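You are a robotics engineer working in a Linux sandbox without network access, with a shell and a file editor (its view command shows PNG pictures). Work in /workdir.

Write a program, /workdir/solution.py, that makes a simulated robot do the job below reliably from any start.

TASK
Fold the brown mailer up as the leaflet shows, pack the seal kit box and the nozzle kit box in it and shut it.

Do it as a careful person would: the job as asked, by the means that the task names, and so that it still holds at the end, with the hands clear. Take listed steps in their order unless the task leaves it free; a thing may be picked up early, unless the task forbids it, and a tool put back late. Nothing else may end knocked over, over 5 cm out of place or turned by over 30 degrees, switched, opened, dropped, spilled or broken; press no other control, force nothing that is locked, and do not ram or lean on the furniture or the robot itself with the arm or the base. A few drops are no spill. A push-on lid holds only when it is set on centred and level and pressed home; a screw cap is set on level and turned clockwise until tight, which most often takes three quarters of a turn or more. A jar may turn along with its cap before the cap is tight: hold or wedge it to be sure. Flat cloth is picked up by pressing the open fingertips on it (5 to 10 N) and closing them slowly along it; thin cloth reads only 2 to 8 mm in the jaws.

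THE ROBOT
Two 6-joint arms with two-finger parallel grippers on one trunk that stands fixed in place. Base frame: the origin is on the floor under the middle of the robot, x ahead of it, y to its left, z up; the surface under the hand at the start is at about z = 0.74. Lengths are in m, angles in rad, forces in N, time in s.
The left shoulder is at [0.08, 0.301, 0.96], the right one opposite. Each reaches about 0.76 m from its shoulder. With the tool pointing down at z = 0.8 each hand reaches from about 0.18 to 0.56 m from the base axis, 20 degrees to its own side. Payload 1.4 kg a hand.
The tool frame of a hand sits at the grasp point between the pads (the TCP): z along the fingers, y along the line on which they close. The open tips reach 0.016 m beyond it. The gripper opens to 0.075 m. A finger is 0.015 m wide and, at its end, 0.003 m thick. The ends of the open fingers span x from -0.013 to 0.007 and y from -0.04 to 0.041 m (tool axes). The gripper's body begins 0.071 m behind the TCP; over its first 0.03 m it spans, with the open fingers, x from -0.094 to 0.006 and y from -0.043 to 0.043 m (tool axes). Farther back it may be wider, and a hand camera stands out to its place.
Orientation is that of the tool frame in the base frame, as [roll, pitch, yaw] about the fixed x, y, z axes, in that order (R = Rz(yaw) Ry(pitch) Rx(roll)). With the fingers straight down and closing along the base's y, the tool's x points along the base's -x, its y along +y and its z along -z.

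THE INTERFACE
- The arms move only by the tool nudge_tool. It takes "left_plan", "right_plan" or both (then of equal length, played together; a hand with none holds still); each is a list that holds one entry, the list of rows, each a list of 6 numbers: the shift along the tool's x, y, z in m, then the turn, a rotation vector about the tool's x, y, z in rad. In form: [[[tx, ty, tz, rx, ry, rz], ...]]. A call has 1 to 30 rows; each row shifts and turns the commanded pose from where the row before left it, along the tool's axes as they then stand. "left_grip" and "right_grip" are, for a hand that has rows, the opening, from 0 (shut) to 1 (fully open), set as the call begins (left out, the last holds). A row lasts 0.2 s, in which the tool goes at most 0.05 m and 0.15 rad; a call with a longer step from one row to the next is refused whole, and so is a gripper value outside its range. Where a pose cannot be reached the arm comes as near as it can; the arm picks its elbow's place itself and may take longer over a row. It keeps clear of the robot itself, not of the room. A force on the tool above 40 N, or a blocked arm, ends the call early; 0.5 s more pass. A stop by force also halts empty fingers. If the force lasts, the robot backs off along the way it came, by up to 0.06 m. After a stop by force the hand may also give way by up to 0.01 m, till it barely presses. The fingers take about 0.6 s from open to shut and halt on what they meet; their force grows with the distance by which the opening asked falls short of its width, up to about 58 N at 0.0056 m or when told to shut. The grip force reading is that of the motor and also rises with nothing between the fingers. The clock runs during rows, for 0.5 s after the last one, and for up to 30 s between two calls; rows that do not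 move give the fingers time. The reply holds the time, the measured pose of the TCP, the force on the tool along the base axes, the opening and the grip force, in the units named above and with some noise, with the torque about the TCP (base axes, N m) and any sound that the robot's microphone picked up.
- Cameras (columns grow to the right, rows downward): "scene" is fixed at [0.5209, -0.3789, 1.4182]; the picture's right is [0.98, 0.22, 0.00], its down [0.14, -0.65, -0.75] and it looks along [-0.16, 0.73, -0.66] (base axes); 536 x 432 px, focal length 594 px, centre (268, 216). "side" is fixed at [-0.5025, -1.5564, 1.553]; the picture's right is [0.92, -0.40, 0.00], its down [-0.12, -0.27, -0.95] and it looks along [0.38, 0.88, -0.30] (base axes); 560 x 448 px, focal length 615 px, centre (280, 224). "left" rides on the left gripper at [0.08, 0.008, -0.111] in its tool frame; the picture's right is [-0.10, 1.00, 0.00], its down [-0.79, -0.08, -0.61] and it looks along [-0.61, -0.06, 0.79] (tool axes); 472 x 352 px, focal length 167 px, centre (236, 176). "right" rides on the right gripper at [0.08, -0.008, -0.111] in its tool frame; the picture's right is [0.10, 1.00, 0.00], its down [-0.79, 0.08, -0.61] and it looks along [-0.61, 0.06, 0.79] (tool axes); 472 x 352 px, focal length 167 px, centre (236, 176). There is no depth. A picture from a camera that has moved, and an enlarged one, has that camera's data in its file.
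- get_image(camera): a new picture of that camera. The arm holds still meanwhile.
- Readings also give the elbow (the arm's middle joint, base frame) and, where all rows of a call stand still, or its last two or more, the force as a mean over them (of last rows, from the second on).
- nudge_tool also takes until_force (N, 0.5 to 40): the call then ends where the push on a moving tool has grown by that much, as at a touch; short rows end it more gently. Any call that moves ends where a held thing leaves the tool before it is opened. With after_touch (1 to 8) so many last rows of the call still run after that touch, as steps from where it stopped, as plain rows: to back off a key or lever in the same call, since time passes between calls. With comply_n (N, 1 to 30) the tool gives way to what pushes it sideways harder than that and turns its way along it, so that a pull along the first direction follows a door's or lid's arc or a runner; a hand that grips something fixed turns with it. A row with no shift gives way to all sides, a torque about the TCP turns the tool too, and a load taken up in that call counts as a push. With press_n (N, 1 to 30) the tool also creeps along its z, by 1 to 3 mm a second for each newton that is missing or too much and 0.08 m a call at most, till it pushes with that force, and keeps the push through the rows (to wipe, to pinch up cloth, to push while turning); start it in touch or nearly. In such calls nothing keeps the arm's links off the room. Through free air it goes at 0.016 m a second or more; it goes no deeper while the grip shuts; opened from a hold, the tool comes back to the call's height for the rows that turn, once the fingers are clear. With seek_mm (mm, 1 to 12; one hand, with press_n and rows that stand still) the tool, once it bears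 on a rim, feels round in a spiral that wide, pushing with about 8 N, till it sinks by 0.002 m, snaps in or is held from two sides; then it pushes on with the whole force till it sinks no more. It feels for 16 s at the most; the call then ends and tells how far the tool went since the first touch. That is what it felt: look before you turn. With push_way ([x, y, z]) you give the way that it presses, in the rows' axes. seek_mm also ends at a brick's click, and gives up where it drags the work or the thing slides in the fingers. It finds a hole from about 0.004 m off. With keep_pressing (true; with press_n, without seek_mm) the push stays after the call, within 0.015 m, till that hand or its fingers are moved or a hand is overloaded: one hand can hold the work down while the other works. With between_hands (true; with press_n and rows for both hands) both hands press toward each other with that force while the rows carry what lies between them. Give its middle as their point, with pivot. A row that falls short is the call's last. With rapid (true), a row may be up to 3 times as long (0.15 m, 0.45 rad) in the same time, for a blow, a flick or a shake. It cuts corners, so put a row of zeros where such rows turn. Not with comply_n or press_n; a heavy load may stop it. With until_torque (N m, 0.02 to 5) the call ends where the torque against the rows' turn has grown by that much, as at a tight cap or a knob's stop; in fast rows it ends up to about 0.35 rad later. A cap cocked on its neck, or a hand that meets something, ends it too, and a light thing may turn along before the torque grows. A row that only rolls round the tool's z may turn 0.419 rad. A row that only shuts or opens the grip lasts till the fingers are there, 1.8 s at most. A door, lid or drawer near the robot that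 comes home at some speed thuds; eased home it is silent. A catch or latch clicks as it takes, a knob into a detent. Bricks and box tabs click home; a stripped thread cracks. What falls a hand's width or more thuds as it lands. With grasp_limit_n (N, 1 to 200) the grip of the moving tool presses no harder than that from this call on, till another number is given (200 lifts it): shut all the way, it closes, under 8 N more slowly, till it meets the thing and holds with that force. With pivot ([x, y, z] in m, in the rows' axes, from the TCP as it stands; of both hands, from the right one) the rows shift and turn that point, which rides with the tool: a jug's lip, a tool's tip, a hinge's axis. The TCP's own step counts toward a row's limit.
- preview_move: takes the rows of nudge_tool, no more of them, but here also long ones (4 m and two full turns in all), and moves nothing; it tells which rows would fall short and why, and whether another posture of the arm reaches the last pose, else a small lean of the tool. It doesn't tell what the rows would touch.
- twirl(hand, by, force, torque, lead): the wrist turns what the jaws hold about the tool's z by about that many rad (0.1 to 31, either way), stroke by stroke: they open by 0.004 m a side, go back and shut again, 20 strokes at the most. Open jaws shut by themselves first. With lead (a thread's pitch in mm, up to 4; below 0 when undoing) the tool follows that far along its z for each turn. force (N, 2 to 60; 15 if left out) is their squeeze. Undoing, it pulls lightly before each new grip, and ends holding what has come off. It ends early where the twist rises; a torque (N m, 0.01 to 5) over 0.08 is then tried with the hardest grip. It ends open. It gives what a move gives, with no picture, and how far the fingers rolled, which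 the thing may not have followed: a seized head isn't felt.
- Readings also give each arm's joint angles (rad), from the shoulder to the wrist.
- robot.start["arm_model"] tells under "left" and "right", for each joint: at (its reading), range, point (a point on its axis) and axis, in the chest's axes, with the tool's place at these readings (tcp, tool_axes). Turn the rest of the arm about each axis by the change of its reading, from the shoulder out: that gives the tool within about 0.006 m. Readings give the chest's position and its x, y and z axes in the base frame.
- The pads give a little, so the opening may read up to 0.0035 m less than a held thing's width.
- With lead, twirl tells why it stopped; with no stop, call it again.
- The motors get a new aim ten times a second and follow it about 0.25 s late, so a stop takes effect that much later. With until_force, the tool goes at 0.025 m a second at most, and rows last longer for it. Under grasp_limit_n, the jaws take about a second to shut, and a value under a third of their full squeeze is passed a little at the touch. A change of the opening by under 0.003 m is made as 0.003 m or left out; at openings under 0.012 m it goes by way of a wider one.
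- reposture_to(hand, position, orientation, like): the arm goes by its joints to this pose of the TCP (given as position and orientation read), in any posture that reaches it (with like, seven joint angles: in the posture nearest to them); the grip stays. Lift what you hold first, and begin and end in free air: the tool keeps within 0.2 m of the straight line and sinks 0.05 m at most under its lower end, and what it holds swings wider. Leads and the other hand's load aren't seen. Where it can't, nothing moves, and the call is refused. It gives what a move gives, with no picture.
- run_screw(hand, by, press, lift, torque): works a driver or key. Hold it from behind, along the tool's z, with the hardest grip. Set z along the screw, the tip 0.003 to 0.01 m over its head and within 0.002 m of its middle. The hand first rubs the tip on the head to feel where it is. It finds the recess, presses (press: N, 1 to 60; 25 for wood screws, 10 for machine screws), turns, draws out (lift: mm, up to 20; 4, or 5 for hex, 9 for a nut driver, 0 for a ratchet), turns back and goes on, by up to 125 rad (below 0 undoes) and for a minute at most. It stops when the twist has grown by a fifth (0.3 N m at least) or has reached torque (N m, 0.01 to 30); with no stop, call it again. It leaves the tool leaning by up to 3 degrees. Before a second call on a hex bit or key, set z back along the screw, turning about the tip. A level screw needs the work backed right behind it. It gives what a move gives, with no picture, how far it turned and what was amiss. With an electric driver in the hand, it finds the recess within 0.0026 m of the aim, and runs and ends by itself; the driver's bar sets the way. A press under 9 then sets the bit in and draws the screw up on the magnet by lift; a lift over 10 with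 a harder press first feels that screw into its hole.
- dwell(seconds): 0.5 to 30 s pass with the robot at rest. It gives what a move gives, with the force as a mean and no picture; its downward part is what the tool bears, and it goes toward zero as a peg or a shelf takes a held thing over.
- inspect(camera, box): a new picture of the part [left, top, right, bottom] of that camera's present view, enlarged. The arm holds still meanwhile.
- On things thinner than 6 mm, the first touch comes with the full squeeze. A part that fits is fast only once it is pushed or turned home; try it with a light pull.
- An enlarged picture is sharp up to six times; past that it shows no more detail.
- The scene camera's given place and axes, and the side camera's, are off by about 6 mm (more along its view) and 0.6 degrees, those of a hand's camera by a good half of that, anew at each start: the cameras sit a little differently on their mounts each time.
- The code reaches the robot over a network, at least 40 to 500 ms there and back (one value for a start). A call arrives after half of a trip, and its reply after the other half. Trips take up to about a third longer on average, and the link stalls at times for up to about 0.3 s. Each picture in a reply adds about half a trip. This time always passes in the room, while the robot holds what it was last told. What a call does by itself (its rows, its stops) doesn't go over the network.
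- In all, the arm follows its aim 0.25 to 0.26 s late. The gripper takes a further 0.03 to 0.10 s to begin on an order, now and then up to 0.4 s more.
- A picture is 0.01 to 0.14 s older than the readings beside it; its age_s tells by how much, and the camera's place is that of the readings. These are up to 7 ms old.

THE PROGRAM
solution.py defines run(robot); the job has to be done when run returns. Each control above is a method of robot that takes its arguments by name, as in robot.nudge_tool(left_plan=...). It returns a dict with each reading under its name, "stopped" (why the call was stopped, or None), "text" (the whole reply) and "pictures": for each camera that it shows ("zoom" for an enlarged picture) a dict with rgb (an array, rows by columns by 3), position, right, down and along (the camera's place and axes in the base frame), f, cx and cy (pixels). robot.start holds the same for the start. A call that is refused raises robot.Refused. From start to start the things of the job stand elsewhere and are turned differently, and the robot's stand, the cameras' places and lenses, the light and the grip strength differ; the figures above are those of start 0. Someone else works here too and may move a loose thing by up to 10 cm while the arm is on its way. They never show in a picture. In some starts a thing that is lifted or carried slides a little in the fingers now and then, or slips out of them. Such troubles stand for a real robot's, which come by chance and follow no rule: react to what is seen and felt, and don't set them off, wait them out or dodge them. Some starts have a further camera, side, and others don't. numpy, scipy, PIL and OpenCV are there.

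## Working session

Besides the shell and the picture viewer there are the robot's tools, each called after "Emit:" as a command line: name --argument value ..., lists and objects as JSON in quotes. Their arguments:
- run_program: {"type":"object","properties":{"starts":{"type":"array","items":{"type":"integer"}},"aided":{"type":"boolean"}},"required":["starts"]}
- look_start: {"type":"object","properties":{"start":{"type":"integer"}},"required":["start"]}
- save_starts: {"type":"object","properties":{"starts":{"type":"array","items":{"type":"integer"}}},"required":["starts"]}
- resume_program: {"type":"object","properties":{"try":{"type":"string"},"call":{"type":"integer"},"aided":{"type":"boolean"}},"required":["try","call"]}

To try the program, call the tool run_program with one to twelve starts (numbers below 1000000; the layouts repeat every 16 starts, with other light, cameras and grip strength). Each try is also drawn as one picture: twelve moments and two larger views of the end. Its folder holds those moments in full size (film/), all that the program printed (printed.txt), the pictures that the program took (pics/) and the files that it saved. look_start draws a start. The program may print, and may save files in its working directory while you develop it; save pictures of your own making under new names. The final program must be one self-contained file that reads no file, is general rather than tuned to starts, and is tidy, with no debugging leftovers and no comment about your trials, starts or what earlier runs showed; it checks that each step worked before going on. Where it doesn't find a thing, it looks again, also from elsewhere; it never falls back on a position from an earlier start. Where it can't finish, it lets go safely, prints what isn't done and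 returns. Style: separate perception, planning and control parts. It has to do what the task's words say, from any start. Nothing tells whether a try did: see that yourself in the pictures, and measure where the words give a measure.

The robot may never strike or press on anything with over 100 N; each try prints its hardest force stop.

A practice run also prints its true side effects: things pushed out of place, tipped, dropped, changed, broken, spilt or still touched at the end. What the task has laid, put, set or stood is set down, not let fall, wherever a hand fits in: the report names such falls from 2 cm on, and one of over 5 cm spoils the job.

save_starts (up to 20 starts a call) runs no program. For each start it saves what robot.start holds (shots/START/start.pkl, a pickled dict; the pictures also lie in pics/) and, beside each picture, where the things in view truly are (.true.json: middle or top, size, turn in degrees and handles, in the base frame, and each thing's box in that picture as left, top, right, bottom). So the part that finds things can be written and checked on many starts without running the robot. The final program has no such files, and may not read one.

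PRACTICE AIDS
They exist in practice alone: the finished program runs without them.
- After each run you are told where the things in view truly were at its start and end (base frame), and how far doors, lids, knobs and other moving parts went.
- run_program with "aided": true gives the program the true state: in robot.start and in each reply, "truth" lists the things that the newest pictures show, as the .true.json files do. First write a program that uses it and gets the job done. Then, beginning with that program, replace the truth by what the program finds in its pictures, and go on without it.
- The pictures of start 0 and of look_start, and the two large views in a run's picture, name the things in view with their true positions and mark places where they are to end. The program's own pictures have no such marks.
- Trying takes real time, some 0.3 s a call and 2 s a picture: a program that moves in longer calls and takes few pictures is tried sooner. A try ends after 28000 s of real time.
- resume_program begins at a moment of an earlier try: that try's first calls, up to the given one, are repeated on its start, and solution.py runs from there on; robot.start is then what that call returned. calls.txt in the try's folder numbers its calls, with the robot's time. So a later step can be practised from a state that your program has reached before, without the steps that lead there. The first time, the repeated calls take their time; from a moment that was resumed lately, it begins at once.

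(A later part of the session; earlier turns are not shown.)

```bash
cd /workdir && cat p/f_plan.py
```

```text
# ======================================================================================
# Planning: what is where, and clear ways for the arms
# ======================================================================================

class Ground:
    """A map of the table's plane: where the table is, and how high whatever stands round the work place may be."""
    CELL = 10
    CELLS = map_cells(CELL)

    def __init__(self, heights, table):
        self.heights, self.table = heights, table
        self.tops = np.full(heights.shape, -1000.0)
        for cells, drop in ((1, 0), (2, 15), (3, 40)):
            spread = cv2.dilate(heights, cv2.getStructuringElement(cv2.MORPH_ELLIPSE, (2 * cells + 1,) * 2))
            self.tops = np.maximum(self.tops, np.where(spread > 0, TABLE_Z + spread - drop, -1000))

    @classmethod
    def within(cls, points, margin=0.0):
        """The cells within the hull of these points."""
        sides = ConvexHull(points[:, :2]).equations
        return (cls.CELLS @ sides[:, :2].T + sides[:, 2] <= margin).all(-1)

    @classmethod
    def around(cls, seen, bare, ceilings):
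        """Only the bare table and the gap between it and the robot are free. The broader a thing, the higher it may be."""
        regions, _ = ndimage.label(bare)
        bare = regions == np.bincount(regions[bare]).argmax()
        table = cls.within(cls.CELLS[bare & seen], -cls.CELL)
        gap = cls.within(np.vstack([cls.CELLS[bare], block((-200, -560), (TRUNK_FRONT + 60, 560))])) & ~table
        gap &= ndimage.binary_propagation(cls.CELLS[..., 0] < TRUNK_FRONT, mask=gap & ~bare) | bare
        depth = ndimage.distance_transform_edt(~(bare | gap)) * cls.CELL
        return cls(np.where(depth > 0, np.clip(3.5 * (depth - cls.CELL), 30, ceilings), 0), table | bare & seen)

    @lru_cache(8)
    def with_blocks(self, blocks):
        """The map with these things on it, each given by its corners."""
        heights = self.heights
        for corners in map(np.array, blocks):
            heights = np.maximum(heights, self.within(corners) * (corners[:, 2].max() - TABLE_Z))
        return Ground(heights, self.table)

    @cached_property
    def room(self):
        """How far each cell is from the nearest thing."""
        return (ndimage.distance_transform_edt(self.heights == 0) - ndimage.distance_transform_edt(self.heights > 0) - .5) * self.CELL

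    @cached_property
    def support(self):
        """How far each cell is within the table's edge."""
        return (ndimage.distance_transform_edt(self.table) - ndimage.distance_transform_edt(~self.table)) * self.CELL

    def at(self, values, points):
        cells = np.rint((points[..., :2] - self.CELLS[0, 0]) / self.CELL).astype(int)
        return values.ravel()[np.ravel_multi_index((cells[..., 0], cells[..., 1]), values.shape, "clip")]

    def clearance(self, points):
        return (points[..., 2] - self.at(self.tops, points)).min(-1)


def blocks(*things):
    """Things, each given by points on it, as a key for the map that has them on it."""
    return tuple(tuple(map(tuple, points[ConvexHull(points).vertices].round())) for points in things)


@dataclass
class Scene:
    """The mailer's pose and crease angles, the kit boxes that are not yet in it, and the bare surroundings."""
    mailer: np.ndarray
    angles: dict
    bare: Ground
    kits: list = field(default_factory=list)
    failures: list = field(default_factory=list)        # hands, each with a pose from which the present step has failed

    @property
    def ground(self):
        return self.bare.with_blocks(blocks(*(kit.outline for kit in self.kits)))

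    def points(self):
        return apply(self.mailer, card_points(self.angles))

    def without(self, kit):
        return replace(self, kits=[other for other in self.kits if other is not kit])


def carry_length(a, b):
    """One measure for how far apart two poses are."""
    distance, angle = apart(a, b)
    return np.hypot(distance, 3 * angle)


def above_trunk(points):
    return np.maximum(points[..., 0] - TRUNK_FRONT, points[..., 2] - TRUNK_TOP).min(-1) - 20


def room_clearance(parts, ground, wary=0):
    """Room left between an arm and the table, the things on it and the robot's own trunk, columns and mast."""
    fingers, palm, wrist, forearm = parts_points(parts[:2]), *(parts_points([part]) for part in parts[2:])
    every, hand = np.concatenate([fingers, palm, wrist, forearm], -2), np.concatenate([fingers, palm], -2)
    return np.min([above_trunk(every) - wary,
                   np.hypot(hand[..., 0] - SHOULDER["left"][0], np.abs(hand[..., 1]) - SHOULDER["left"][1]).min(-1) - 95,
                   np.hypot(every[..., 0], every[..., 1]).min(-1) - 70,
                   every[..., fingers.shape[-2]:, 2].min(-1) - TABLE_Z - 4, ground.clearance(every)], 0)


def arm_gap(parts, other, touching=True):
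    """Room left between an arm and the points of the other one, beyond what the robot insists on and, if asked, between the hands."""
    hand, told_hand, arm = other
    gaps = [parts_distance(parts[3:], told_hand) - 32, parts_distance(parts[:3], arm) - 32, parts_distance(parts[3:], arm) - 50]
    return np.min(gaps + ([parts_distance(parts[:2], hand) - 12, parts_distance(parts[2:3], hand) - 22] if touching else []), 0)


class Router:
    """Finds ways through free air for one arm while everything else stands still."""
    ROOM = 12

    def __init__(self, hand, opening, scene, other_arm, load=None, wary=0):
        """`wary` is the further room to leave to the robot's own body and other arm."""
        self.hand, self.opening, self.ground, self.other_arm = hand, opening, scene.ground, other_arm
        self.card, self.load, self.wary = scene.points(), load, wary
        self.random = np.random.default_rng(wary)

    def clearance(self, q, stride=3):
        parts = arm_parts(self.hand, q, self.opening)
        room = [parts_distance(parts, self.card[::stride]) - BOARD / 2, room_clearance(parts, self.ground, self.wary) + 8,
                arm_gap(parts, self.other_arm) + 8 - self.wary, place_of(parts[2][1])[..., 2] - TABLE_Z,
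                np.where(joint_margin(q) > .05, np.inf, -100)]
        if self.load:
            solid, grip = self.load
            places = parts[2][1] @ grip
            points = apply(places, solid.points)
            room += [solid.distance(places, self.card[::stride]), self.ground.clearance(points),
                     points[..., 2].min(-1) - TABLE_Z]
        return np.min(room, 0)

    def way_out(self, q, bends=2):
        """Corner points of the way from a tight place into free air that keeps the most room, in few straight pieces."""
        tool, steps = forward(self.hand, q), np.arange(0, 160, 6.0)
        here = self.clearance(q[None], 1)[0]
        if here > self.ROOM + 3:
            return [q]
        ways = vec(*[(0, 0, -1)] + [way for way in itertools.product((0, 1, -1), (0, 1, -1), (-3, -1.2, -.3)) if any(way[:2])])
        ways = np.vstack([unit(ways) @ tool[:3, :3].T, Z])
        paths = solve(self.hand, pose(ways[:, None] * steps[:, None]) @ tool)
        room = np.array([self.clearance(path, 1) for path in paths])
        least = np.minimum.accumulate(np.c_[room[:, 1], room[:, 1:]], 1)
        score = np.minimum(least - here, 2) - .004 * steps - .1 * np.linalg.norm(ways - ways[0], axis=1)[:, None]
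        usable = least > min(here - 1.5, 3)
        done = usable & (room > self.ROOM + 3)
        if done.any():
            return [q, paths.reshape(-1, 6)[np.where(done, score, -np.inf).argmax()]]
        usable[:, :2] = False
        if not bends or not usable.any():
            raise Trouble(f"the {self.hand} hand has no clear way in or out")
        return [q] + self.way_out(paths.reshape(-1, 6)[np.where(usable, score + room + .05 * steps, -np.inf).argmax()], bends - 1)

    @staticmethod
    def line(a, b):
        return np.linspace(a, b, int(np.abs((b - a) * (5, 5, 4, 3, 2.5, 1.2)).sum() * 6) + 2)

    def free(self, a, b):
        return self.clearance(self.line(a, b)).min() > self.ROOM

    def connect(self, start, goal):
        """Corner points of a way between two postures, found by growing a tree from each."""
        if self.free(start, goal):
            return [start, goal]
        trees = [[(start, None)], [(goal, None)]]
        for attempt in range(1200):
            aim = start + self.random.random() * (goal - start) + self.random.normal(0, .25 + attempt / 1500, 6)
            ends = []
            for tree in trees[::1 if attempt % 2 else -1]:
                near = min(tree, key=lambda node: np.abs(node[0] - aim).sum())
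                line = self.line(near[0], aim)
                reached = np.argmin(np.r_[self.clearance(line)[1:] > self.ROOM, False])
                if not reached:
                    break
                tree.append((line[reached], near))
                ends.append(line[reached])
                aim = ends[0]
            if len(ends) == 2 and np.allclose(*ends):
                return self.shorten(self.branch(trees[0][-1])[::-1] + self.branch(trees[1][-1])[1:])
        raise Trouble(f"the {self.hand} arm has no clear way")

    @staticmethod
    def branch(node):
        return [node[0]] + (Router.branch(node[1]) if node[1] else [])

    def shorten(self, corners):
        for _ in range(3):
            points = [p for a, b in zip(corners, corners[1:]) for p in np.linspace(a, b, 3, endpoint=False)] + corners[-1:]
            corners, at = points[:1], 0
            while at < len(points) - 1:
                at = next((k for k in range(len(points) - 1, at + 1, -1) if self.free(points[at], points[k])), at + 1)
                corners.append(points[at])
        return corners

    def route(self, start, goal):
        """Hand poses for the way through free air, and for the way in to the goal."""
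        leave, arrive = self.way_out(start), self.way_out(goal)[::-1]
        corners = self.connect(leave[-1], arrive[0])
        through = leave + [q for a, b in zip(corners, corners[1:]) for q in self.line(a, b)[1:]]
        return forward(self.hand, np.array(through)), forward(self.hand, np.array(arrive))


# ======================================================================================
# Planning: choosing among ways to make a stroke
# ======================================================================================

@dataclass
class Strokes:
    """Candidates for one stroke of a hand, in the mailer's frame. Axis 0 counts candidates, axis 1 stations.

    `states` are the crease angles at each station. The fingertips may touch the panels in `touched`,
    and the whole fingers those in `held`. `press` is the most that the hand pushes down.
    """
    tools: np.ndarray
    openings: np.ndarray
    states: list
    cost: np.ndarray
    touched: tuple = ()
    held: tuple = ()
    notes: dict = field(default_factory=dict)
    press: float = 0

    def __post_init__(self):
        self.openings = np.broadcast_to(self.openings, self.tools.shape[:2]).astype(float)
        self.cost = np.broadcast_to(self.cost, len(self.tools)).astype(float)

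    def __len__(self):
        return len(self.tools)

    def __getitem__(self, which):
        return replace(self, tools=self.tools[which], openings=self.openings[which], cost=self.cost[which],
                       notes={name: values[which] for name, values in self.notes.items()})

    def keep(self, room, least, enough, weight):
        """Drops the candidates with too little room and charges the others for what they lack."""
        return replace(self, cost=self.cost + weight * (1 - np.minimum(room / enough, 1)) ** 2)[room >= least]

    def __add__(self, other):
        def both(a, b):
            return np.concatenate([a, b])
        return replace(self, tools=both(self.tools, other.tools), openings=both(self.openings, other.openings),
                       cost=both(self.cost, other.cost), notes={name: both(self.notes[name], other.notes[name]) for name in self.notes})

    def best(self, count):
        return self[np.argsort(self.cost)[:count]]

    def thinned(self, count):
        """So many of the candidates: most of the cheap ones and fewer of the dear."""
        if len(self) <= count:
            return self
        shuffled = np.random.default_rng(0).permutation(len(self))
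        share = np.linspace(0, 1, count) ** 2
        return self[shuffled[np.argsort(self.cost[shuffled], kind="stable")][np.arange(count) + (share * (len(self) - count)).astype(int)]]


def card_room(strokes, slack):
    """The room between each candidate's hand and the card that it should not touch; exact down to `slack` below nothing."""
    room = np.full(len(strokes), np.inf)
    for station in np.argsort(-np.abs(np.arange(len(strokes.states)) - len(strokes.states) / 2)):
        alive = np.flatnonzero(room + slack >= 1)
        state = strokes.states[station]
        others = [name for name in PANELS if name not in strokes.touched + strokes.held]
        apart_from, touched, everything = card_points(state, others), card_points(state, strokes.touched), card_points(state)[::3]
        for some in np.array_split(alive, len(alive) // 200 + 1) if len(alive) else ():
            tools = strokes.tools[some, station]
            fingers = finger_parts(tools, strokes.openings[some, station])
            tips = cKDTree(np.vstack([place_of(places) for _, places in fingers]))
            near = np.vstack([apart_from[tips.query(apart_from, distance_upper_bound=125)[0] < 125],
                              touched[tips.query(touched)[0] > 18]])
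            room[some] = np.min([room[some], parts_distance(fingers, near) - BOARD / 2,
                                 (PALM.distance(tools, everything) - BOARD / 2) * .6 - 1], 0)
    return room


def clear_of_card(strokes, slack=0):
    """The candidates whose hand touches the card only where it should, or elsewhere bends it by `slack` at the most."""
    return strokes.keep(card_room(strokes, slack) + slack, 1, 8, 3)


def mostly_clear_of_card(strokes):
    """The candidates that are clear of the card; where there are hardly any, also those that brush it."""
    for slack in (0, 3, 6, 10):
        clear = clear_of_card(strokes, slack)
        if len(clear) >= 6:
            break
    return clear


def within_reach(strokes, hand, mailer):
    margin = joint_margin(solve(hand, mailer @ strokes.tools)).min(1)
    return strokes.keep(margin, .08, .3, 1.5)


def pressing_parts(hand, q, opening, press):
    """The arm as it is told to go, so as to push down with this force."""
    return arm_parts(hand, command_for(hand, q, -press * Z), opening)


def clear_of_room(strokes, hand, scene):
    q = solve(hand, scene.mailer @ strokes.tools)
    room = room_clearance(arm_parts(hand, q, strokes.openings), scene.ground)
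    if strokes.press:
        room = np.minimum(room, above_trunk(parts_points(pressing_parts(hand, q, strokes.openings, strokes.press))) + 6)
    return strokes.keep(room.min(1), 0, 15, 1.5)


def arm_clear_of_card(strokes, hand, scene):
    room = np.full(len(strokes), np.inf)
    for station, state in enumerate(strokes.states):
        parts = arm_parts(hand, solve(hand, scene.mailer @ strokes.tools[:, station]), 0.0)
        room = np.minimum(room, parts_distance(parts[3:], apply(scene.mailer, card_points(state)[::7])))
    return strokes.keep(room, 8, 20, 1)


def feasible(strokes, hand, scene):
    """The candidates that this arm can make, cheapest first."""
    for tool in (tool for failed, tool in scene.failures if failed == hand):
        strokes = replace(strokes, cost=strokes.cost + 1.2 * np.exp(-(carry_length(tool, scene.mailer @ strokes.tools[:, 0]) / 50) ** 2))
    strokes = clear_of_room(within_reach(strokes, hand, scene.mailer).thinned(300), hand, scene)
    return arm_clear_of_card(strokes, hand, scene).best(300)


def rough_cost(strokes, hand, places, ground):
    """A quick guess at what the cheapest candidate costs with the mailer at each of these places."""
    strokes, costs = strokes.thinned(70), []
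    stations = np.unique(np.linspace(0, len(strokes.states) - 1, 5).round().astype(int))
    marks = vec((-94, -43, -87), (-94, 43, -87), (102, 0, -120), (-44, 0, -211), (-75, 0, -260))
    for some in np.array_split(places, len(places) // 200 + 1):
        tools = some[:, None, None] @ strokes.tools[:, stations]
        margin, points = joint_margin(solve(hand, tools)).min(-1), apply(tools, marks)
        room = np.minimum(ground.clearance(points), above_trunk(points)).min(-1)
        cost = strokes.cost + 1.5 * (1 - np.minimum(margin / .3, 1)) ** 2
        costs.append(np.where((margin > .1) & (room > 5), cost, np.inf).min(1, initial=np.inf))
    return np.concatenate(costs)


def swept_points(strokes, hand, mailer, until=None):
    """Points on the arm through the stations of the first candidate."""
    q, openings = solve(hand, mailer @ strokes.tools[0, :until]), strokes.openings[0, :until]
    return arm_points(arm_parts(hand, q, openings), strokes.press and pressing_parts(hand, q[-1], openings[-1], strokes.press))


def clear_of_arm(strokes, hand, mailer, other_arm):
    q, openings = solve(hand, mailer @ strokes.tools[:, 0]), strokes.openings[:, 0]
    gap = np.minimum(arm_gap(arm_parts(hand, q, openings), other_arm), arm_gap(pressing_parts(hand, q, openings, strokes.press), other_arm, False))
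    return strokes.keep(gap, 0, 20, 1.5)


@dataclass
class Choice:
    """The hand and the candidate for a step, and the candidate with which the other hand holds the card."""
    hand: str
    stroke: Strokes
    hold: Strokes = None
    among: int = 100        # how many candidates this hand had to choose from

    @property
    def cost(self):
        return self.stroke.cost[0] + (self.hold.cost[0] if self.hold else 0)

    @property
    def notes(self):
        return {name: values[0] for name, values in self.stroke.notes.items()}


def cheapest(choices):
    return min((choice for choice in choices if choice and choice.stroke), key=lambda choice: choice.cost, default=None)


@dataclass
class Step:
    """One step of the job, planned for the shape that the mailer has at `angles`.

    Each kind of step gives its candidates (`strokes`), the angles that it should leave (`outcome`),
    and whether the scene shows that it is `done`.
    """
    angles: dict = field(default=None, kw_only=True)
    HELD_UNTIL = None       # the station from which on the other hand need not hold the card
    PRESS, PINNED = 0, 18   # the forces with which the hand that makes the step, and the other, press the card down
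    SHOWS = True            # whether pictures can tell that the step is still to be made
    SLOPE = 36              # how steeply the hands' cameras look down to tell what has come of it

    def holds(self, states):
        """Candidates for the other hand, if it has to hold the card meanwhile."""
        return None

    def outcome(self):
        return {}

    @cached_property
    def options(self):
        strokes = self.strokes()
        holds = self.holds(strokes.states)
        return mostly_clear_of_card(replace(strokes.thinned(6000), press=self.PRESS)), holds and mostly_clear_of_card(replace(holds, press=self.PINNED))

    def rate(self, places, scene):
        """A quick guess at the step's cost with the mailer at each of these places."""
        (strokes, holds), costs = self.options, [np.full(len(places), np.inf)]
        for hand in HANDS if strokes else ():
            cost = rough_cost(strokes, hand, places, scene.ground)
            if holds:
                crossing = MIRROR[hand] * (places[:, 1, :3] @ place_of(strokes.tools).reshape(-1, 3).mean(0))
                cost += np.maximum(crossing - 30, 0) / 20
                alive = np.isfinite(cost)
                cost[alive] += rough_cost(holds.thinned(25), OTHER[hand], places[alive], scene.ground).clip(max=3)
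            costs.append(cost)
        return np.min(costs, 0)

    def choose(self, scene):
        """The cheapest way to make the step, if there is one."""
        (strokes, holds), choices = self.options, []
        for hand in HANDS:
            options = feasible(strokes, hand, scene)
            if holds is None or not options:
                choices += [Choice(hand, options[:1], None, len(options))] if options else []
                continue
            holders = feasible(holds, OTHER[hand], scene).thinned(120)
            for number in np.unique(np.geomspace(1, len(options), 12).astype(int) - 1) if holders else ():
                option = options[number:number + 1]
                if all(option.cost[0] + holders.cost[0] < choice.cost for choice in choices):
                    swept = swept_points(option, hand, scene.mailer, self.HELD_UNTIL)
                    hold = clear_of_arm(holders, OTHER[hand], scene.mailer, swept).best(1)
                    choices += [Choice(hand, option, hold, len(options))] if hold else []
        return cheapest(choices)


# ======================================================================================
# Planning: where to look from
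# ======================================================================================

def in_sight(cameras, points, opening=0):
    """The share of these points that a hand's camera sees past its own fingers."""
    local = apply(inverse(cameras), points)
    across, down = np.moveaxis(local[..., :2] / np.maximum(local[..., 2:], 1), -1, 0)
    lowest = np.select([np.abs(across) > .95, np.abs(across) < opening / 280], [.6, .35], -.14)
    return ((np.abs(across) < 1.3) & (down > -1) & (down < lowest)).mean(-1)


def free_poses(hand, low, high, most_lean, count):
    """Hand poses of all sorts within a box that the arm reaches easily."""
    random, (axes, _) = np.random.default_rng(0), attitudes(most_lean)
    tools = pose(random.uniform(low, high, (count, 3)), random.choice(axes, count))
    return tools[joint_margin(solve(hand, tools)) > .16]


def survey_poses(hand, mount, router, blank, count):
    """Poses, as unlike each other as can be, from which a hand's camera sees much of the flat blank."""
    outline = apply(blank, OUTLINES[1:].reshape(-1, 3)[::3])
    middle = (outline.mean(0) * 2 + (380, 0, TABLE_Z)) / 3
    tools = free_poses(hand, (250, middle[1] - 230, TABLE_Z + 75), middle + (170, 230, 190), 50, 12000)
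    tools = tools[np.argsort(-in_sight(tools @ mount, outline) + np.linalg.norm(place_of(tools) - middle, axis=1) / 1500)[:len(tools) // 5]]
    tools = tools[router.clearance(solve(hand, tools)) > 23]
    if len(tools) < count:
        raise Trouble(f"the {hand} hand cannot look at the blank")
    q, chosen = solve(hand, tools) * (2.5, 1.5, 1.2, 1.2, 1.2, .7), [0]
    while len(chosen) < count:
        chosen.append(np.linalg.norm(q[:, None] - q[chosen], axis=-1).min(1).argmax())
    return tools[sorted(chosen, key=lambda number: q[number, 5])]


def lookout(hand, mount, router, target, watcher, slope):
    """A pose at its own side from which a hand's camera looks down on these points without hiding them from the watcher."""
    middle, height = (target.min(0) + target.max(0)) / 2, TABLE_Z + np.interp(slope, (15, 36), (40, 110))
    aside = middle[1] - MIRROR[hand] * 440
    tools = free_poses(hand, (210, aside - 110, height), (480, aside + 110, height + 130), 40, 12000)
    eyes = place_of(tools @ mount) - middle
    cost = (6 * (1 - in_sight(tools @ mount, target[::len(target) // 30 + 1])) + ((np.linalg.norm(eyes, axis=1) - 480) / 120) ** 2 +
            ((np.degrees(np.arcsin(unit(eyes)[:, 2])) - slope) / (.4 * slope)) ** 2 + 2 * (1 + tools[:, 2, 2]) + (solve(hand, tools)[:, 5] / 2) ** 2)
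    tools, cost = tools[np.argsort(cost)[:250]], np.sort(cost)[:250]
    q, target = solve(hand, tools), target[::len(target) // 60 + 1]
    sight_lines = np.linspace(target, target + 520 * unit(watcher - target), 14).reshape(-1, 3)
    cost += np.where(router.clearance(q) > 23, 0, np.inf) + 4 * (parts_distance(arm_parts(hand, q, FULL_OPENING), sight_lines) < 12)
    if not np.isfinite(cost).any():
        raise Trouble(f"the {hand} arm has no place to wait")
    return tools[cost.argmin()]
```

```bash
cd /workdir && sed -n 1,400p p/g_strokes.py
```

```text
# ======================================================================================
# Planning: holding and moving the mailer
# ======================================================================================

UPRIGHT = 95        # a wall is stood up a little past the vertical


@lru_cache
def attitudes(most_lean=60):
    """Hand orientations all round, leaning up to so far from straight down, with their leans."""
    rows = [(lean, toward, roll) for lean in np.arange(0, most_lean + 1, 10.0)
            for toward in np.linspace(0, 360, max(1, round(28 * sin(lean))), endpoint=False) for roll in range(0, 360, 15)]
    lean, toward, roll = np.array(rows).T
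    return turn(heading(toward + 90), lean) @ turn(Z, roll) @ TOOL_DOWN, lean


def pins(spots, states, most_lean=40):
    """Ways to press on something with the shut fingertips. Each spot is a point, with a cost for pressing there."""
    axes, lean = (values[::2] for values in attitudes(most_lean))
    spot, which = (values.astype(int) for values in grid(range(len(spots)), range(len(axes))))
    spots, axes = vec(*spots)[spot], axes[which]
    corner = -np.clip(axes[:, 2, :3] * 8, -1, 1) * (TIP_HALF_WIDTH, TIP_THICKNESS, 0)
    tools = pose(spots[:, :3], axes) @ pose(-corner)
    return Strokes(np.repeat(tools[:, None], len(states), 1), 0, states, spots[:, 3] + (lean[which] / 45) ** 2,
                   touched=("floor",) + tuple(f"{side} {name}" for side in SIDES for name in ("outer", "top", "inner")), notes={"at": corner})


def edge_grasps(notes, y, outward):
    """Hand poses that take a panel of the flat blank by its faces, over an edge that runs along x."""
    across = np.multiply.outer(notes["flip"], X)
    inward = np.broadcast_to(-outward * Y, across.shape)
    axes = np.stack([across, np.cross(inward, across), inward], -1)
    return pose(np.multiply.outer(notes["x"], X) + (0, y, BOARD / 2), axes) @ turn(Y, notes["pitch"])


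def side_panels(side):
    return tuple(f"{side} {name}" for name in ("outer", "top", "inner", "front ear", "back ear"))


def wall_pinches(states):
    """Ways to hold the mailer still by its front wall, or else by a side wall that is locked.

    The front wall must not lean inward, or the side walls would catch on it.
    """
    def pinches(wall, places, cost, held):
        notes = dict(zip(("x", "flip", "pitch"), grid(places, (1, -1), range(-45, 46, 15))))
        tools = wall @ panel_poses({"front": 90})["front"] @ edge_grasps(notes, 24 - LID_Y, -1)
        return mostly_clear_of_card(Strokes(np.repeat(tools[:, None], len(states), 1), 28, states, cost + (notes["pitch"] / 45) ** 2, held=held))

    strokes = pinches(PANELS["front"].fold(-2.5), (-58, -45, -28, 28, 45, 58), 0, ("front",))
    for side in (side for side in SIDES if side + " outer" in locked(states[0])):
        strokes += pinches(turn(Z, 90 * SIDES[side]) @ pose((HALF_DEPTH - 84.5) * Y), SIDES[side] * vec(-25, -10, 5), 1.5, side_panels(side))
        strokes.held += side_panels(side)
    return strokes


@dataclass
class Lead(Step):
    """One hand takes the mailer by its raised front wall and leads it through places, given in its present frame."""
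    places: np.ndarray
    name = "moving the mailer"

    def states(self):
        return [{**self.angles, "place": place} for place in self.places]

    @property
    def last_bend(self):
        """How the front wall is stood at the end. Until its ears are folded it leans outward, or they would jam on the sides."""
        return 90 if "front" in locked(self.angles) else UPRIGHT if self.angles["left front ear"] > 45 else 71

    def strokes(self):
        notes = dict(zip(("x", "flip", "pitch"), grid((-50, -28, 28, 50), (1, -1), (-30, -15, 0, 15, 30))))
        states = [{**state, "front": np.clip(state["front"], 80, 90)} for state in self.states()]
        states = [self.angles] * 2 + states + [{**states[-1], "front": self.last_bend}] * 2
        tools = np.stack([panel_poses(state)["front"] @ edge_grasps(notes, 24 - LID_Y, -1) for state in states], 1)
        tools[:, [0, -1]] = tools[:, [0, -1]] @ pose(-40 * Z)
        return Strokes(tools, 26, states, (notes["pitch"] / 35) ** 2 + (notes["x"] / 100) ** 2, held=("front",), notes=notes)

    def outcome(self):
        return {"front": np.clip(self.last_bend, 78, 87)}


class Shove(Lead):
    """While no wall stands, the fingertips press on the floor panel and slide the blank along without turning it."""

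    def strokes(self):
        states = self.states()
        states = states[:1] + states + states[-1:]
        strokes = pins([(x, 35, BOARD, abs(x) / 100) for x in (0, -50, 50)], states)
        strokes.tools = np.array([state["place"] for state in states]) @ strokes.tools
        strokes.tools[:, [0, -1]] = pose(20 * Z) @ strokes.tools[:, [0, -1]]
        return strokes

    def outcome(self):
        return {}


@dataclass
class Rock(Lead):
    """The mailer is tipped onto one side, which bends that side's crease against the table, so a finger fits under it."""
    side: str
    places: np.ndarray = field(init=False)
    TILTS = np.array([0, 1, 2, 3, 4, 3, 2, 1, 0]) * 13.5

    def __post_init__(self):
        edge = vec(SIDES[self.side] * OUTER_X, 0, 0)
        self.name = f"raising the {self.side} side wall"
        self.places = pose(edge + np.outer(np.minimum(self.TILTS / 5, 3), Z)) @ turn(Y, SIDES[self.side] * self.TILTS) @ pose(-edge)

    def states(self):
        return [{**state, self.side + " outer": max(tilt, state[self.side + " outer"])} for state, tilt in zip(super().states(), self.TILTS)]

    def outcome(self):
        return {"front": 87, self.side + " outer": 15}

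    def done(self, scene):
        return scene.angles[self.side + " outer"] > 8


# ======================================================================================
# Planning: the strokes that fold the card
# ======================================================================================

def sprung_back(bend):
    """The angle at which a crease comes to rest after being held at this one."""
    return .65 * max(bend - 12, 0)


@dataclass
class Roll(Step):
    """One hand raises a flap: a finger pins the card behind the crease while the other carries the edge round.

    The hand leans over and back several times, and takes the edge higher up on its finger each time.
    """
    flap: str
    length: float           # from the crease to the edge that is pushed
    spots: tuple            # places along the crease
    END, PRESS = 140, 22

    @property
    def name(self):
        return f"raising the {self.flap} flap"

    @property
    def rest(self):
        return max(self.angles[self.flap], 0)

    def raised(self, angle):
        return replace(self, angles={**self.angles, self.flap: angle})

    @property
    def behind(self):
        """How far behind the crease the card is pinned."""
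        return min(FULL_OPENING - 4.5 - self.length * cos(max(self.rest - 12, 0)), 20)

    def carried(self, lean):
        """The angle to which the flap is carried if its edge does not slide on the finger."""
        return min(self.END, lean + np.degrees(np.arcsin(min(1, sin(self.rest) + self.behind / self.length * sin(lean)))))

    def opening(self, lean, angle):
        return max(self.behind * cos(lean) + self.length * cos(angle - lean), BOARD)

    def tool(self, notes, lean, opening, height=0.0):
        """The hand's pose, and the point of it that pins the card."""
        panel = PANELS[self.flap]
        spot, flip, pitch = (np.asarray(notes[name]) for name in ("spot", "flip", "pitch"))
        across = np.multiply.outer(flip, panel.axis)
        upright = pose(axes=np.stack([across, np.cross(-Z, across), np.broadcast_to(-Z, across.shape)], -1))
        pin = np.stack([TIP_HALF_WIDTH * np.sign(pitch), -np.sign(upright[..., :3, 1] @ panel.out) * opening / 2, 0 * flip], -1)
        on_card = panel.pivot - self.behind * panel.out + np.multiply.outer(spot, np.abs(panel.axis)) + (BOARD / 2 + height) * Z
        return pose(on_card) @ turn(panel.axis, lean) @ upright @ turn(Y, -pitch) @ pose(-pin), pin

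    def leaning(self, lean):
        notes = dict(zip(("spot", "flip", "pitch", "lean"), grid(self.spots, (1, -1), np.arange(-40, 46, 5), [lean])))
        rest, end = sprung_back(self.END), lean + 88
        last = self.raised(rest / 2)
        stations = [(self, 0, FULL_OPENING, 30, self.rest), (self, -3, FULL_OPENING, 0, self.rest),
                    (self, lean, self.opening(lean, lean), 0, lean), (last, 0, FULL_OPENING, 0, last.rest),
                    (last, lean, last.opening(lean, end), 0, end), (last, lean / 2, FULL_OPENING, 5, rest)]
        return Strokes(np.stack([station[0].tool(notes, *station[1:4])[0] for station in stations], 1),
                       [station[2] for station in stations], [self.raised(station[4]).angles for station in stations],
                       (notes["pitch"] / 35) ** 2 + (52 - lean) / 7, held=(PANELS[self.flap].parent, self.flap), notes=notes, press=self.PRESS)

    @cached_property
    def options(self):
        return clear_of_card(self.leaning(51)) + clear_of_card(self.leaning(45)) + clear_of_card(self.leaning(39)), None

    def outcome(self):
        return {self.flap: sprung_back(self.END)}

    def done(self, scene):
        return max(scene.angles[self.flap], scene.angles["back"] if self.flap == "tuck" else 0) > 58


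@dataclass
class Hoist(Step):
    """One hand takes the raised tuck flap, draws the lid and the back wall up by it and bows the wall over."""
    name = "raising the back wall"
    DEPTH = 30
    FARTHEST = 8            # the station at which the crease is left to set

    def stations(self, lean):
        """Angles of back wall, lid and tuck flap, and the force across the lid."""
        way = [(self.angles["back"], 0, lean, 0), (15, 6, lean, 1), (35, 7, lean, 1.2), (55, 7, lean, 1.3), (75, 7, lean / 2, 1.4),
               (95, 6, 0, 1.6), (114, 5, 5, 1.8), (130, 5, 15, 1.9), (146, 5, 28, 2), (115, 2, 12, .8), (88, 0, 0, 0)]
        return [(back, lid, 90 + lean - back - lid, force) for back, lid, lean, force in way]

    def state(self, station):
        return {**self.angles, **dict(zip(("back", "lid", "tuck"), station))}

    def tool(self, notes, station):
        return panel_poses(self.state(station))["tuck"] @ edge_grasps(notes, TUCK_END - self.DEPTH, 1)

    @staticmethod
    def force(station):
        return apply(turn(X, station[0] + station[1]), (0, .5, station[3]))

    def leaning(self, lean):
        notes = dict(zip(("x", "flip", "pitch"), grid((-30, 0, 30), (1, -1), (-30, -15, 0, 15, 30))))
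        notes["lean"] = np.full(len(notes["x"]), float(lean))
        stations = self.stations(lean)
        stations = stations[:1] + stations + stations[-1:]
        tools = np.stack([self.tool(notes, station) for station in stations], 1)
        tools[:, [0, -1]] = tools[:, [0, -1]] @ pose(-(self.DEPTH + 10) * Z)
        return Strokes(tools, [56, 56] + [BOARD] * (len(stations) - 3) + [30], [self.state(station) for station in stations],
                       (notes["pitch"] / 30) ** 2 + (notes["x"] / 40) ** 2 + (lean / 30) ** 2, held=("tuck",), notes=notes)

    def strokes(self):
        return self.leaning(0) + self.leaning(12) + self.leaning(-10)

    def holds(self, states):
        return pins([(s * x, y, BOARD, (x - 130) / 20 - y / 100) for s in (1, -1) for x in (130, 138) for y in (-32, -18)], states[6:10])

    def outcome(self):
        return {"back": 82, "lid": 0, "tuck": 0}

    def done(self, scene):
        return scene.angles["back"] > 58


def crease_moment(flap, angle, rest):
    """What it takes to hold a crease at this angle, in N mm."""
    panel = PANELS[flap]
    length = np.ptp(panel.outline[np.abs((panel.outline - panel.hinge) @ panel.outward) < 2] @ panel.axis[:2])
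    return .022 * length * max(0, angle - max(rest, sprung_back(angle)))


def shank(pad, back):
    """Points along the edges of the lower part of the fingers; pad and back scale a finger's thickness along y."""
    return np.vstack([along_edges([(x0, y * TIP_THICKNESS, 0), (x1, y * 7.5, -31), (x2, y * 16, -63)], 3.5, False)
                      for x0, x1, x2 in ((6.3, 6.3, 6.3), (-6, -31, -63)) for y in (pad, back)])


def from_behind(flap, place, axes, spot, points, gap=0.0):
    """Poses with these axes at which the points just touch the outer face of a panel, their origin behind `spot`."""
    axes = pose(axes=inverse(place) @ axes)
    points = points @ axes[..., :3, :3].swapaxes(-1, -2)
    depth = np.where(PANELS[flap].covers(points[..., :2] + spot[..., None, :]), points[..., 2], 0).max(-1)
    return place @ pose(np.concatenate([spot, -(depth + gap)[..., None]], -1), axes)


@dataclass
class Sweep(Step):
    """The shut fingers push a flap round its crease from behind while the other hand holds the card down.

    Each kind of flap has its `spots`, the points of the flat blank at which the fingertips may push.
    """
    flap: str
    END, BEYOND, PRESS = 140, 10, 0         # the bend that is planned for, how far past it the hand aims, the last push

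    @property
    def name(self):
        return f"folding the {self.flap}"

    @property
    def side(self):
        return SIDES[self.flap.split()[0]]

    def state(self, angle):
        return {**self.angles, self.flap: angle}

    def axes(self, notes, angle):
        crease = panel_poses(self.angles)[self.flap][:3, :3] @ PANELS[self.flap].axis
        return turn(crease, notes["follow"] * (angle - self.angles[self.flap])) @ notes["axes"]

    def tool(self, notes, angle, gap=0.0):
        return from_behind(self.flap, panel_poses(self.state(angle))[self.flap], self.axes(notes, angle), notes["spot"], shank(1, -1), gap)

    def normal(self, angle):
        return panel_poses(self.state(angle))[self.flap][:3, 2]

    def force(self, notes, angle):
        panel = PANELS[self.flap]
        lever = (notes["spot"] - panel.hinge) @ panel.outward
        return crease_moment(self.flap, angle, self.angles[self.flap]) / lever * self.normal(angle)

    def strokes(self):
        (axes, _), spots = attitudes(), vec(*self.spots())
        which, spot, follow = grid(range(len(axes)), range(len(spots)), (0, .2, .4, .6))
        notes = {"axes": axes[which.astype(int)], "spot": spots[spot.astype(int)], "follow": follow}
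        stations = [(self.angles[self.flap], 8)] + [(angle, 0) for angle in np.linspace(self.angles[self.flap], self.END, 5)]
        tips_lead = np.all([self.axes(notes, angle)[:, :3, 2] @ self.normal(angle) > sin(np.interp(angle, (0, 110), (-25, 12)))
                            for angle, _ in stations], 0)
        notes = {name: values[tips_lead] for name, values in notes.items()}
        tools = np.stack([self.tool(notes, *station) for station in stations], 1)
        return Strokes(tools, 0, [self.state(angle) for angle, _ in stations],
                       (1 + tools[:, :, 2, 2]).mean(1) + .2 * spot[tips_lead] + .5 * notes["follow"], held=(self.flap,), notes=notes)

    def outcome(self):
        return {self.flap: 88}

    def done(self, scene):
        return scene.angles[self.flap] > 76


class Crease(Sweep):
    """The front or back wall is pressed far over, so that it will stay upright."""
    END, BEYOND, PRESS, SHOWS = 148, 0, 18, False

    @property
    def name(self):
        return f"creasing the {self.flap} wall"

    def spots(self):
        return [(x, 104 * PANELS[self.flap].outward[1]) for x in (60, -60, 25, -25)]

    def holds(self, states):
        return pins([(x, y, BOARD, 0) for x in (-140, -130, 130, 140) for y in (-32, -18, 0, 18, 32)], states[1::2])


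class Ear(Sweep):
    PINNED = 14

    def spots(self):
        return [(122 * self.side, y * PANELS[PANELS[self.flap].parent].outward[1]) for y in (63, 70)]

    def holds(self, states):
        return pins([(-self.side * x, y, BOARD, x / 200) for x in (35, 55, 70) for y in (-20, -5, 10)], states[1::2])


class Wing(Sweep):
    BEYOND, PINNED = 16, 8

    def spots(self):
        return [(119 * self.side, 156), (122 * self.side, 166)]

    def holds(self, states):
        return wall_pinches(states[1::2])

    def done(self, scene):
        return scene.angles[self.flap] > 82


@dataclass
class Stand(Step):
    """One hand stands the back wall upright by one of its ears."""
    name = "standing the back wall upright"
    SHOWS = False

    def by_ear(self, side):
        notes = dict(zip(("x", "flip", "pitch"), grid(SIDES[side] * vec(112, 119), (1, -1), range(-60, 61, 5))))
        states = [self.angles] * 2 + [{**self.angles, "back": angle} for angle in ((self.angles["back"] + UPRIGHT) / 2, UPRIGHT, UPRIGHT)]
        tools = np.stack([panel_poses(state)[side + " back ear"] @ edge_grasps(notes, 91, 1) for state in states], 1)
        tools[:, [0, -1]] = tools[:, [0, -1]] @ pose(-32 * Z)
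        return Strokes(tools, (24, 24, BOARD, BOARD, 24), states, (1 + tools[:, :, 2, 2]).mean(1),
                       held=tuple(name for name in PANELS if "ear" in name), notes=notes)

    def strokes(self):
        return self.by_ear("left") + self.by_ear("right")

    def outcome(self):
        return {"back": 87}

    def done(self, scene):
        return scene.angles["back"] > 83


@dataclass
class Wrap(Step):
    """One finger scoops a side up and rolls its inner wall over; the other backs the outer wall for the pinch."""
    side: str
    HELD_UNTIL, PINNED = -1, 8
    HIGHER = 6              # how much higher up the wall is pinched the second time, so that the fingertips can go down with it

    @property
    def name(self):
        return f"rolling in the {self.side} side wall"

    @property
    def fold(self):
        return max(self.angles[self.side + " top"] + self.angles[self.side + " inner"], 0)

    @property
    def sprung(self):
        """Whether the side has been rolled before. The open hand then takes it between both fingers."""
        return self.fold > 60

    def stations(self):
        """Angle of the outer wall, fold of the inner wall against it, the hand's lean, and its opening unless that follows."""
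        rise = [(outer, self.fold, lean, 0) for outer, lean in np.linspace((self.angles[self.side + " outer"], 55), (92, 45), 6)]
```

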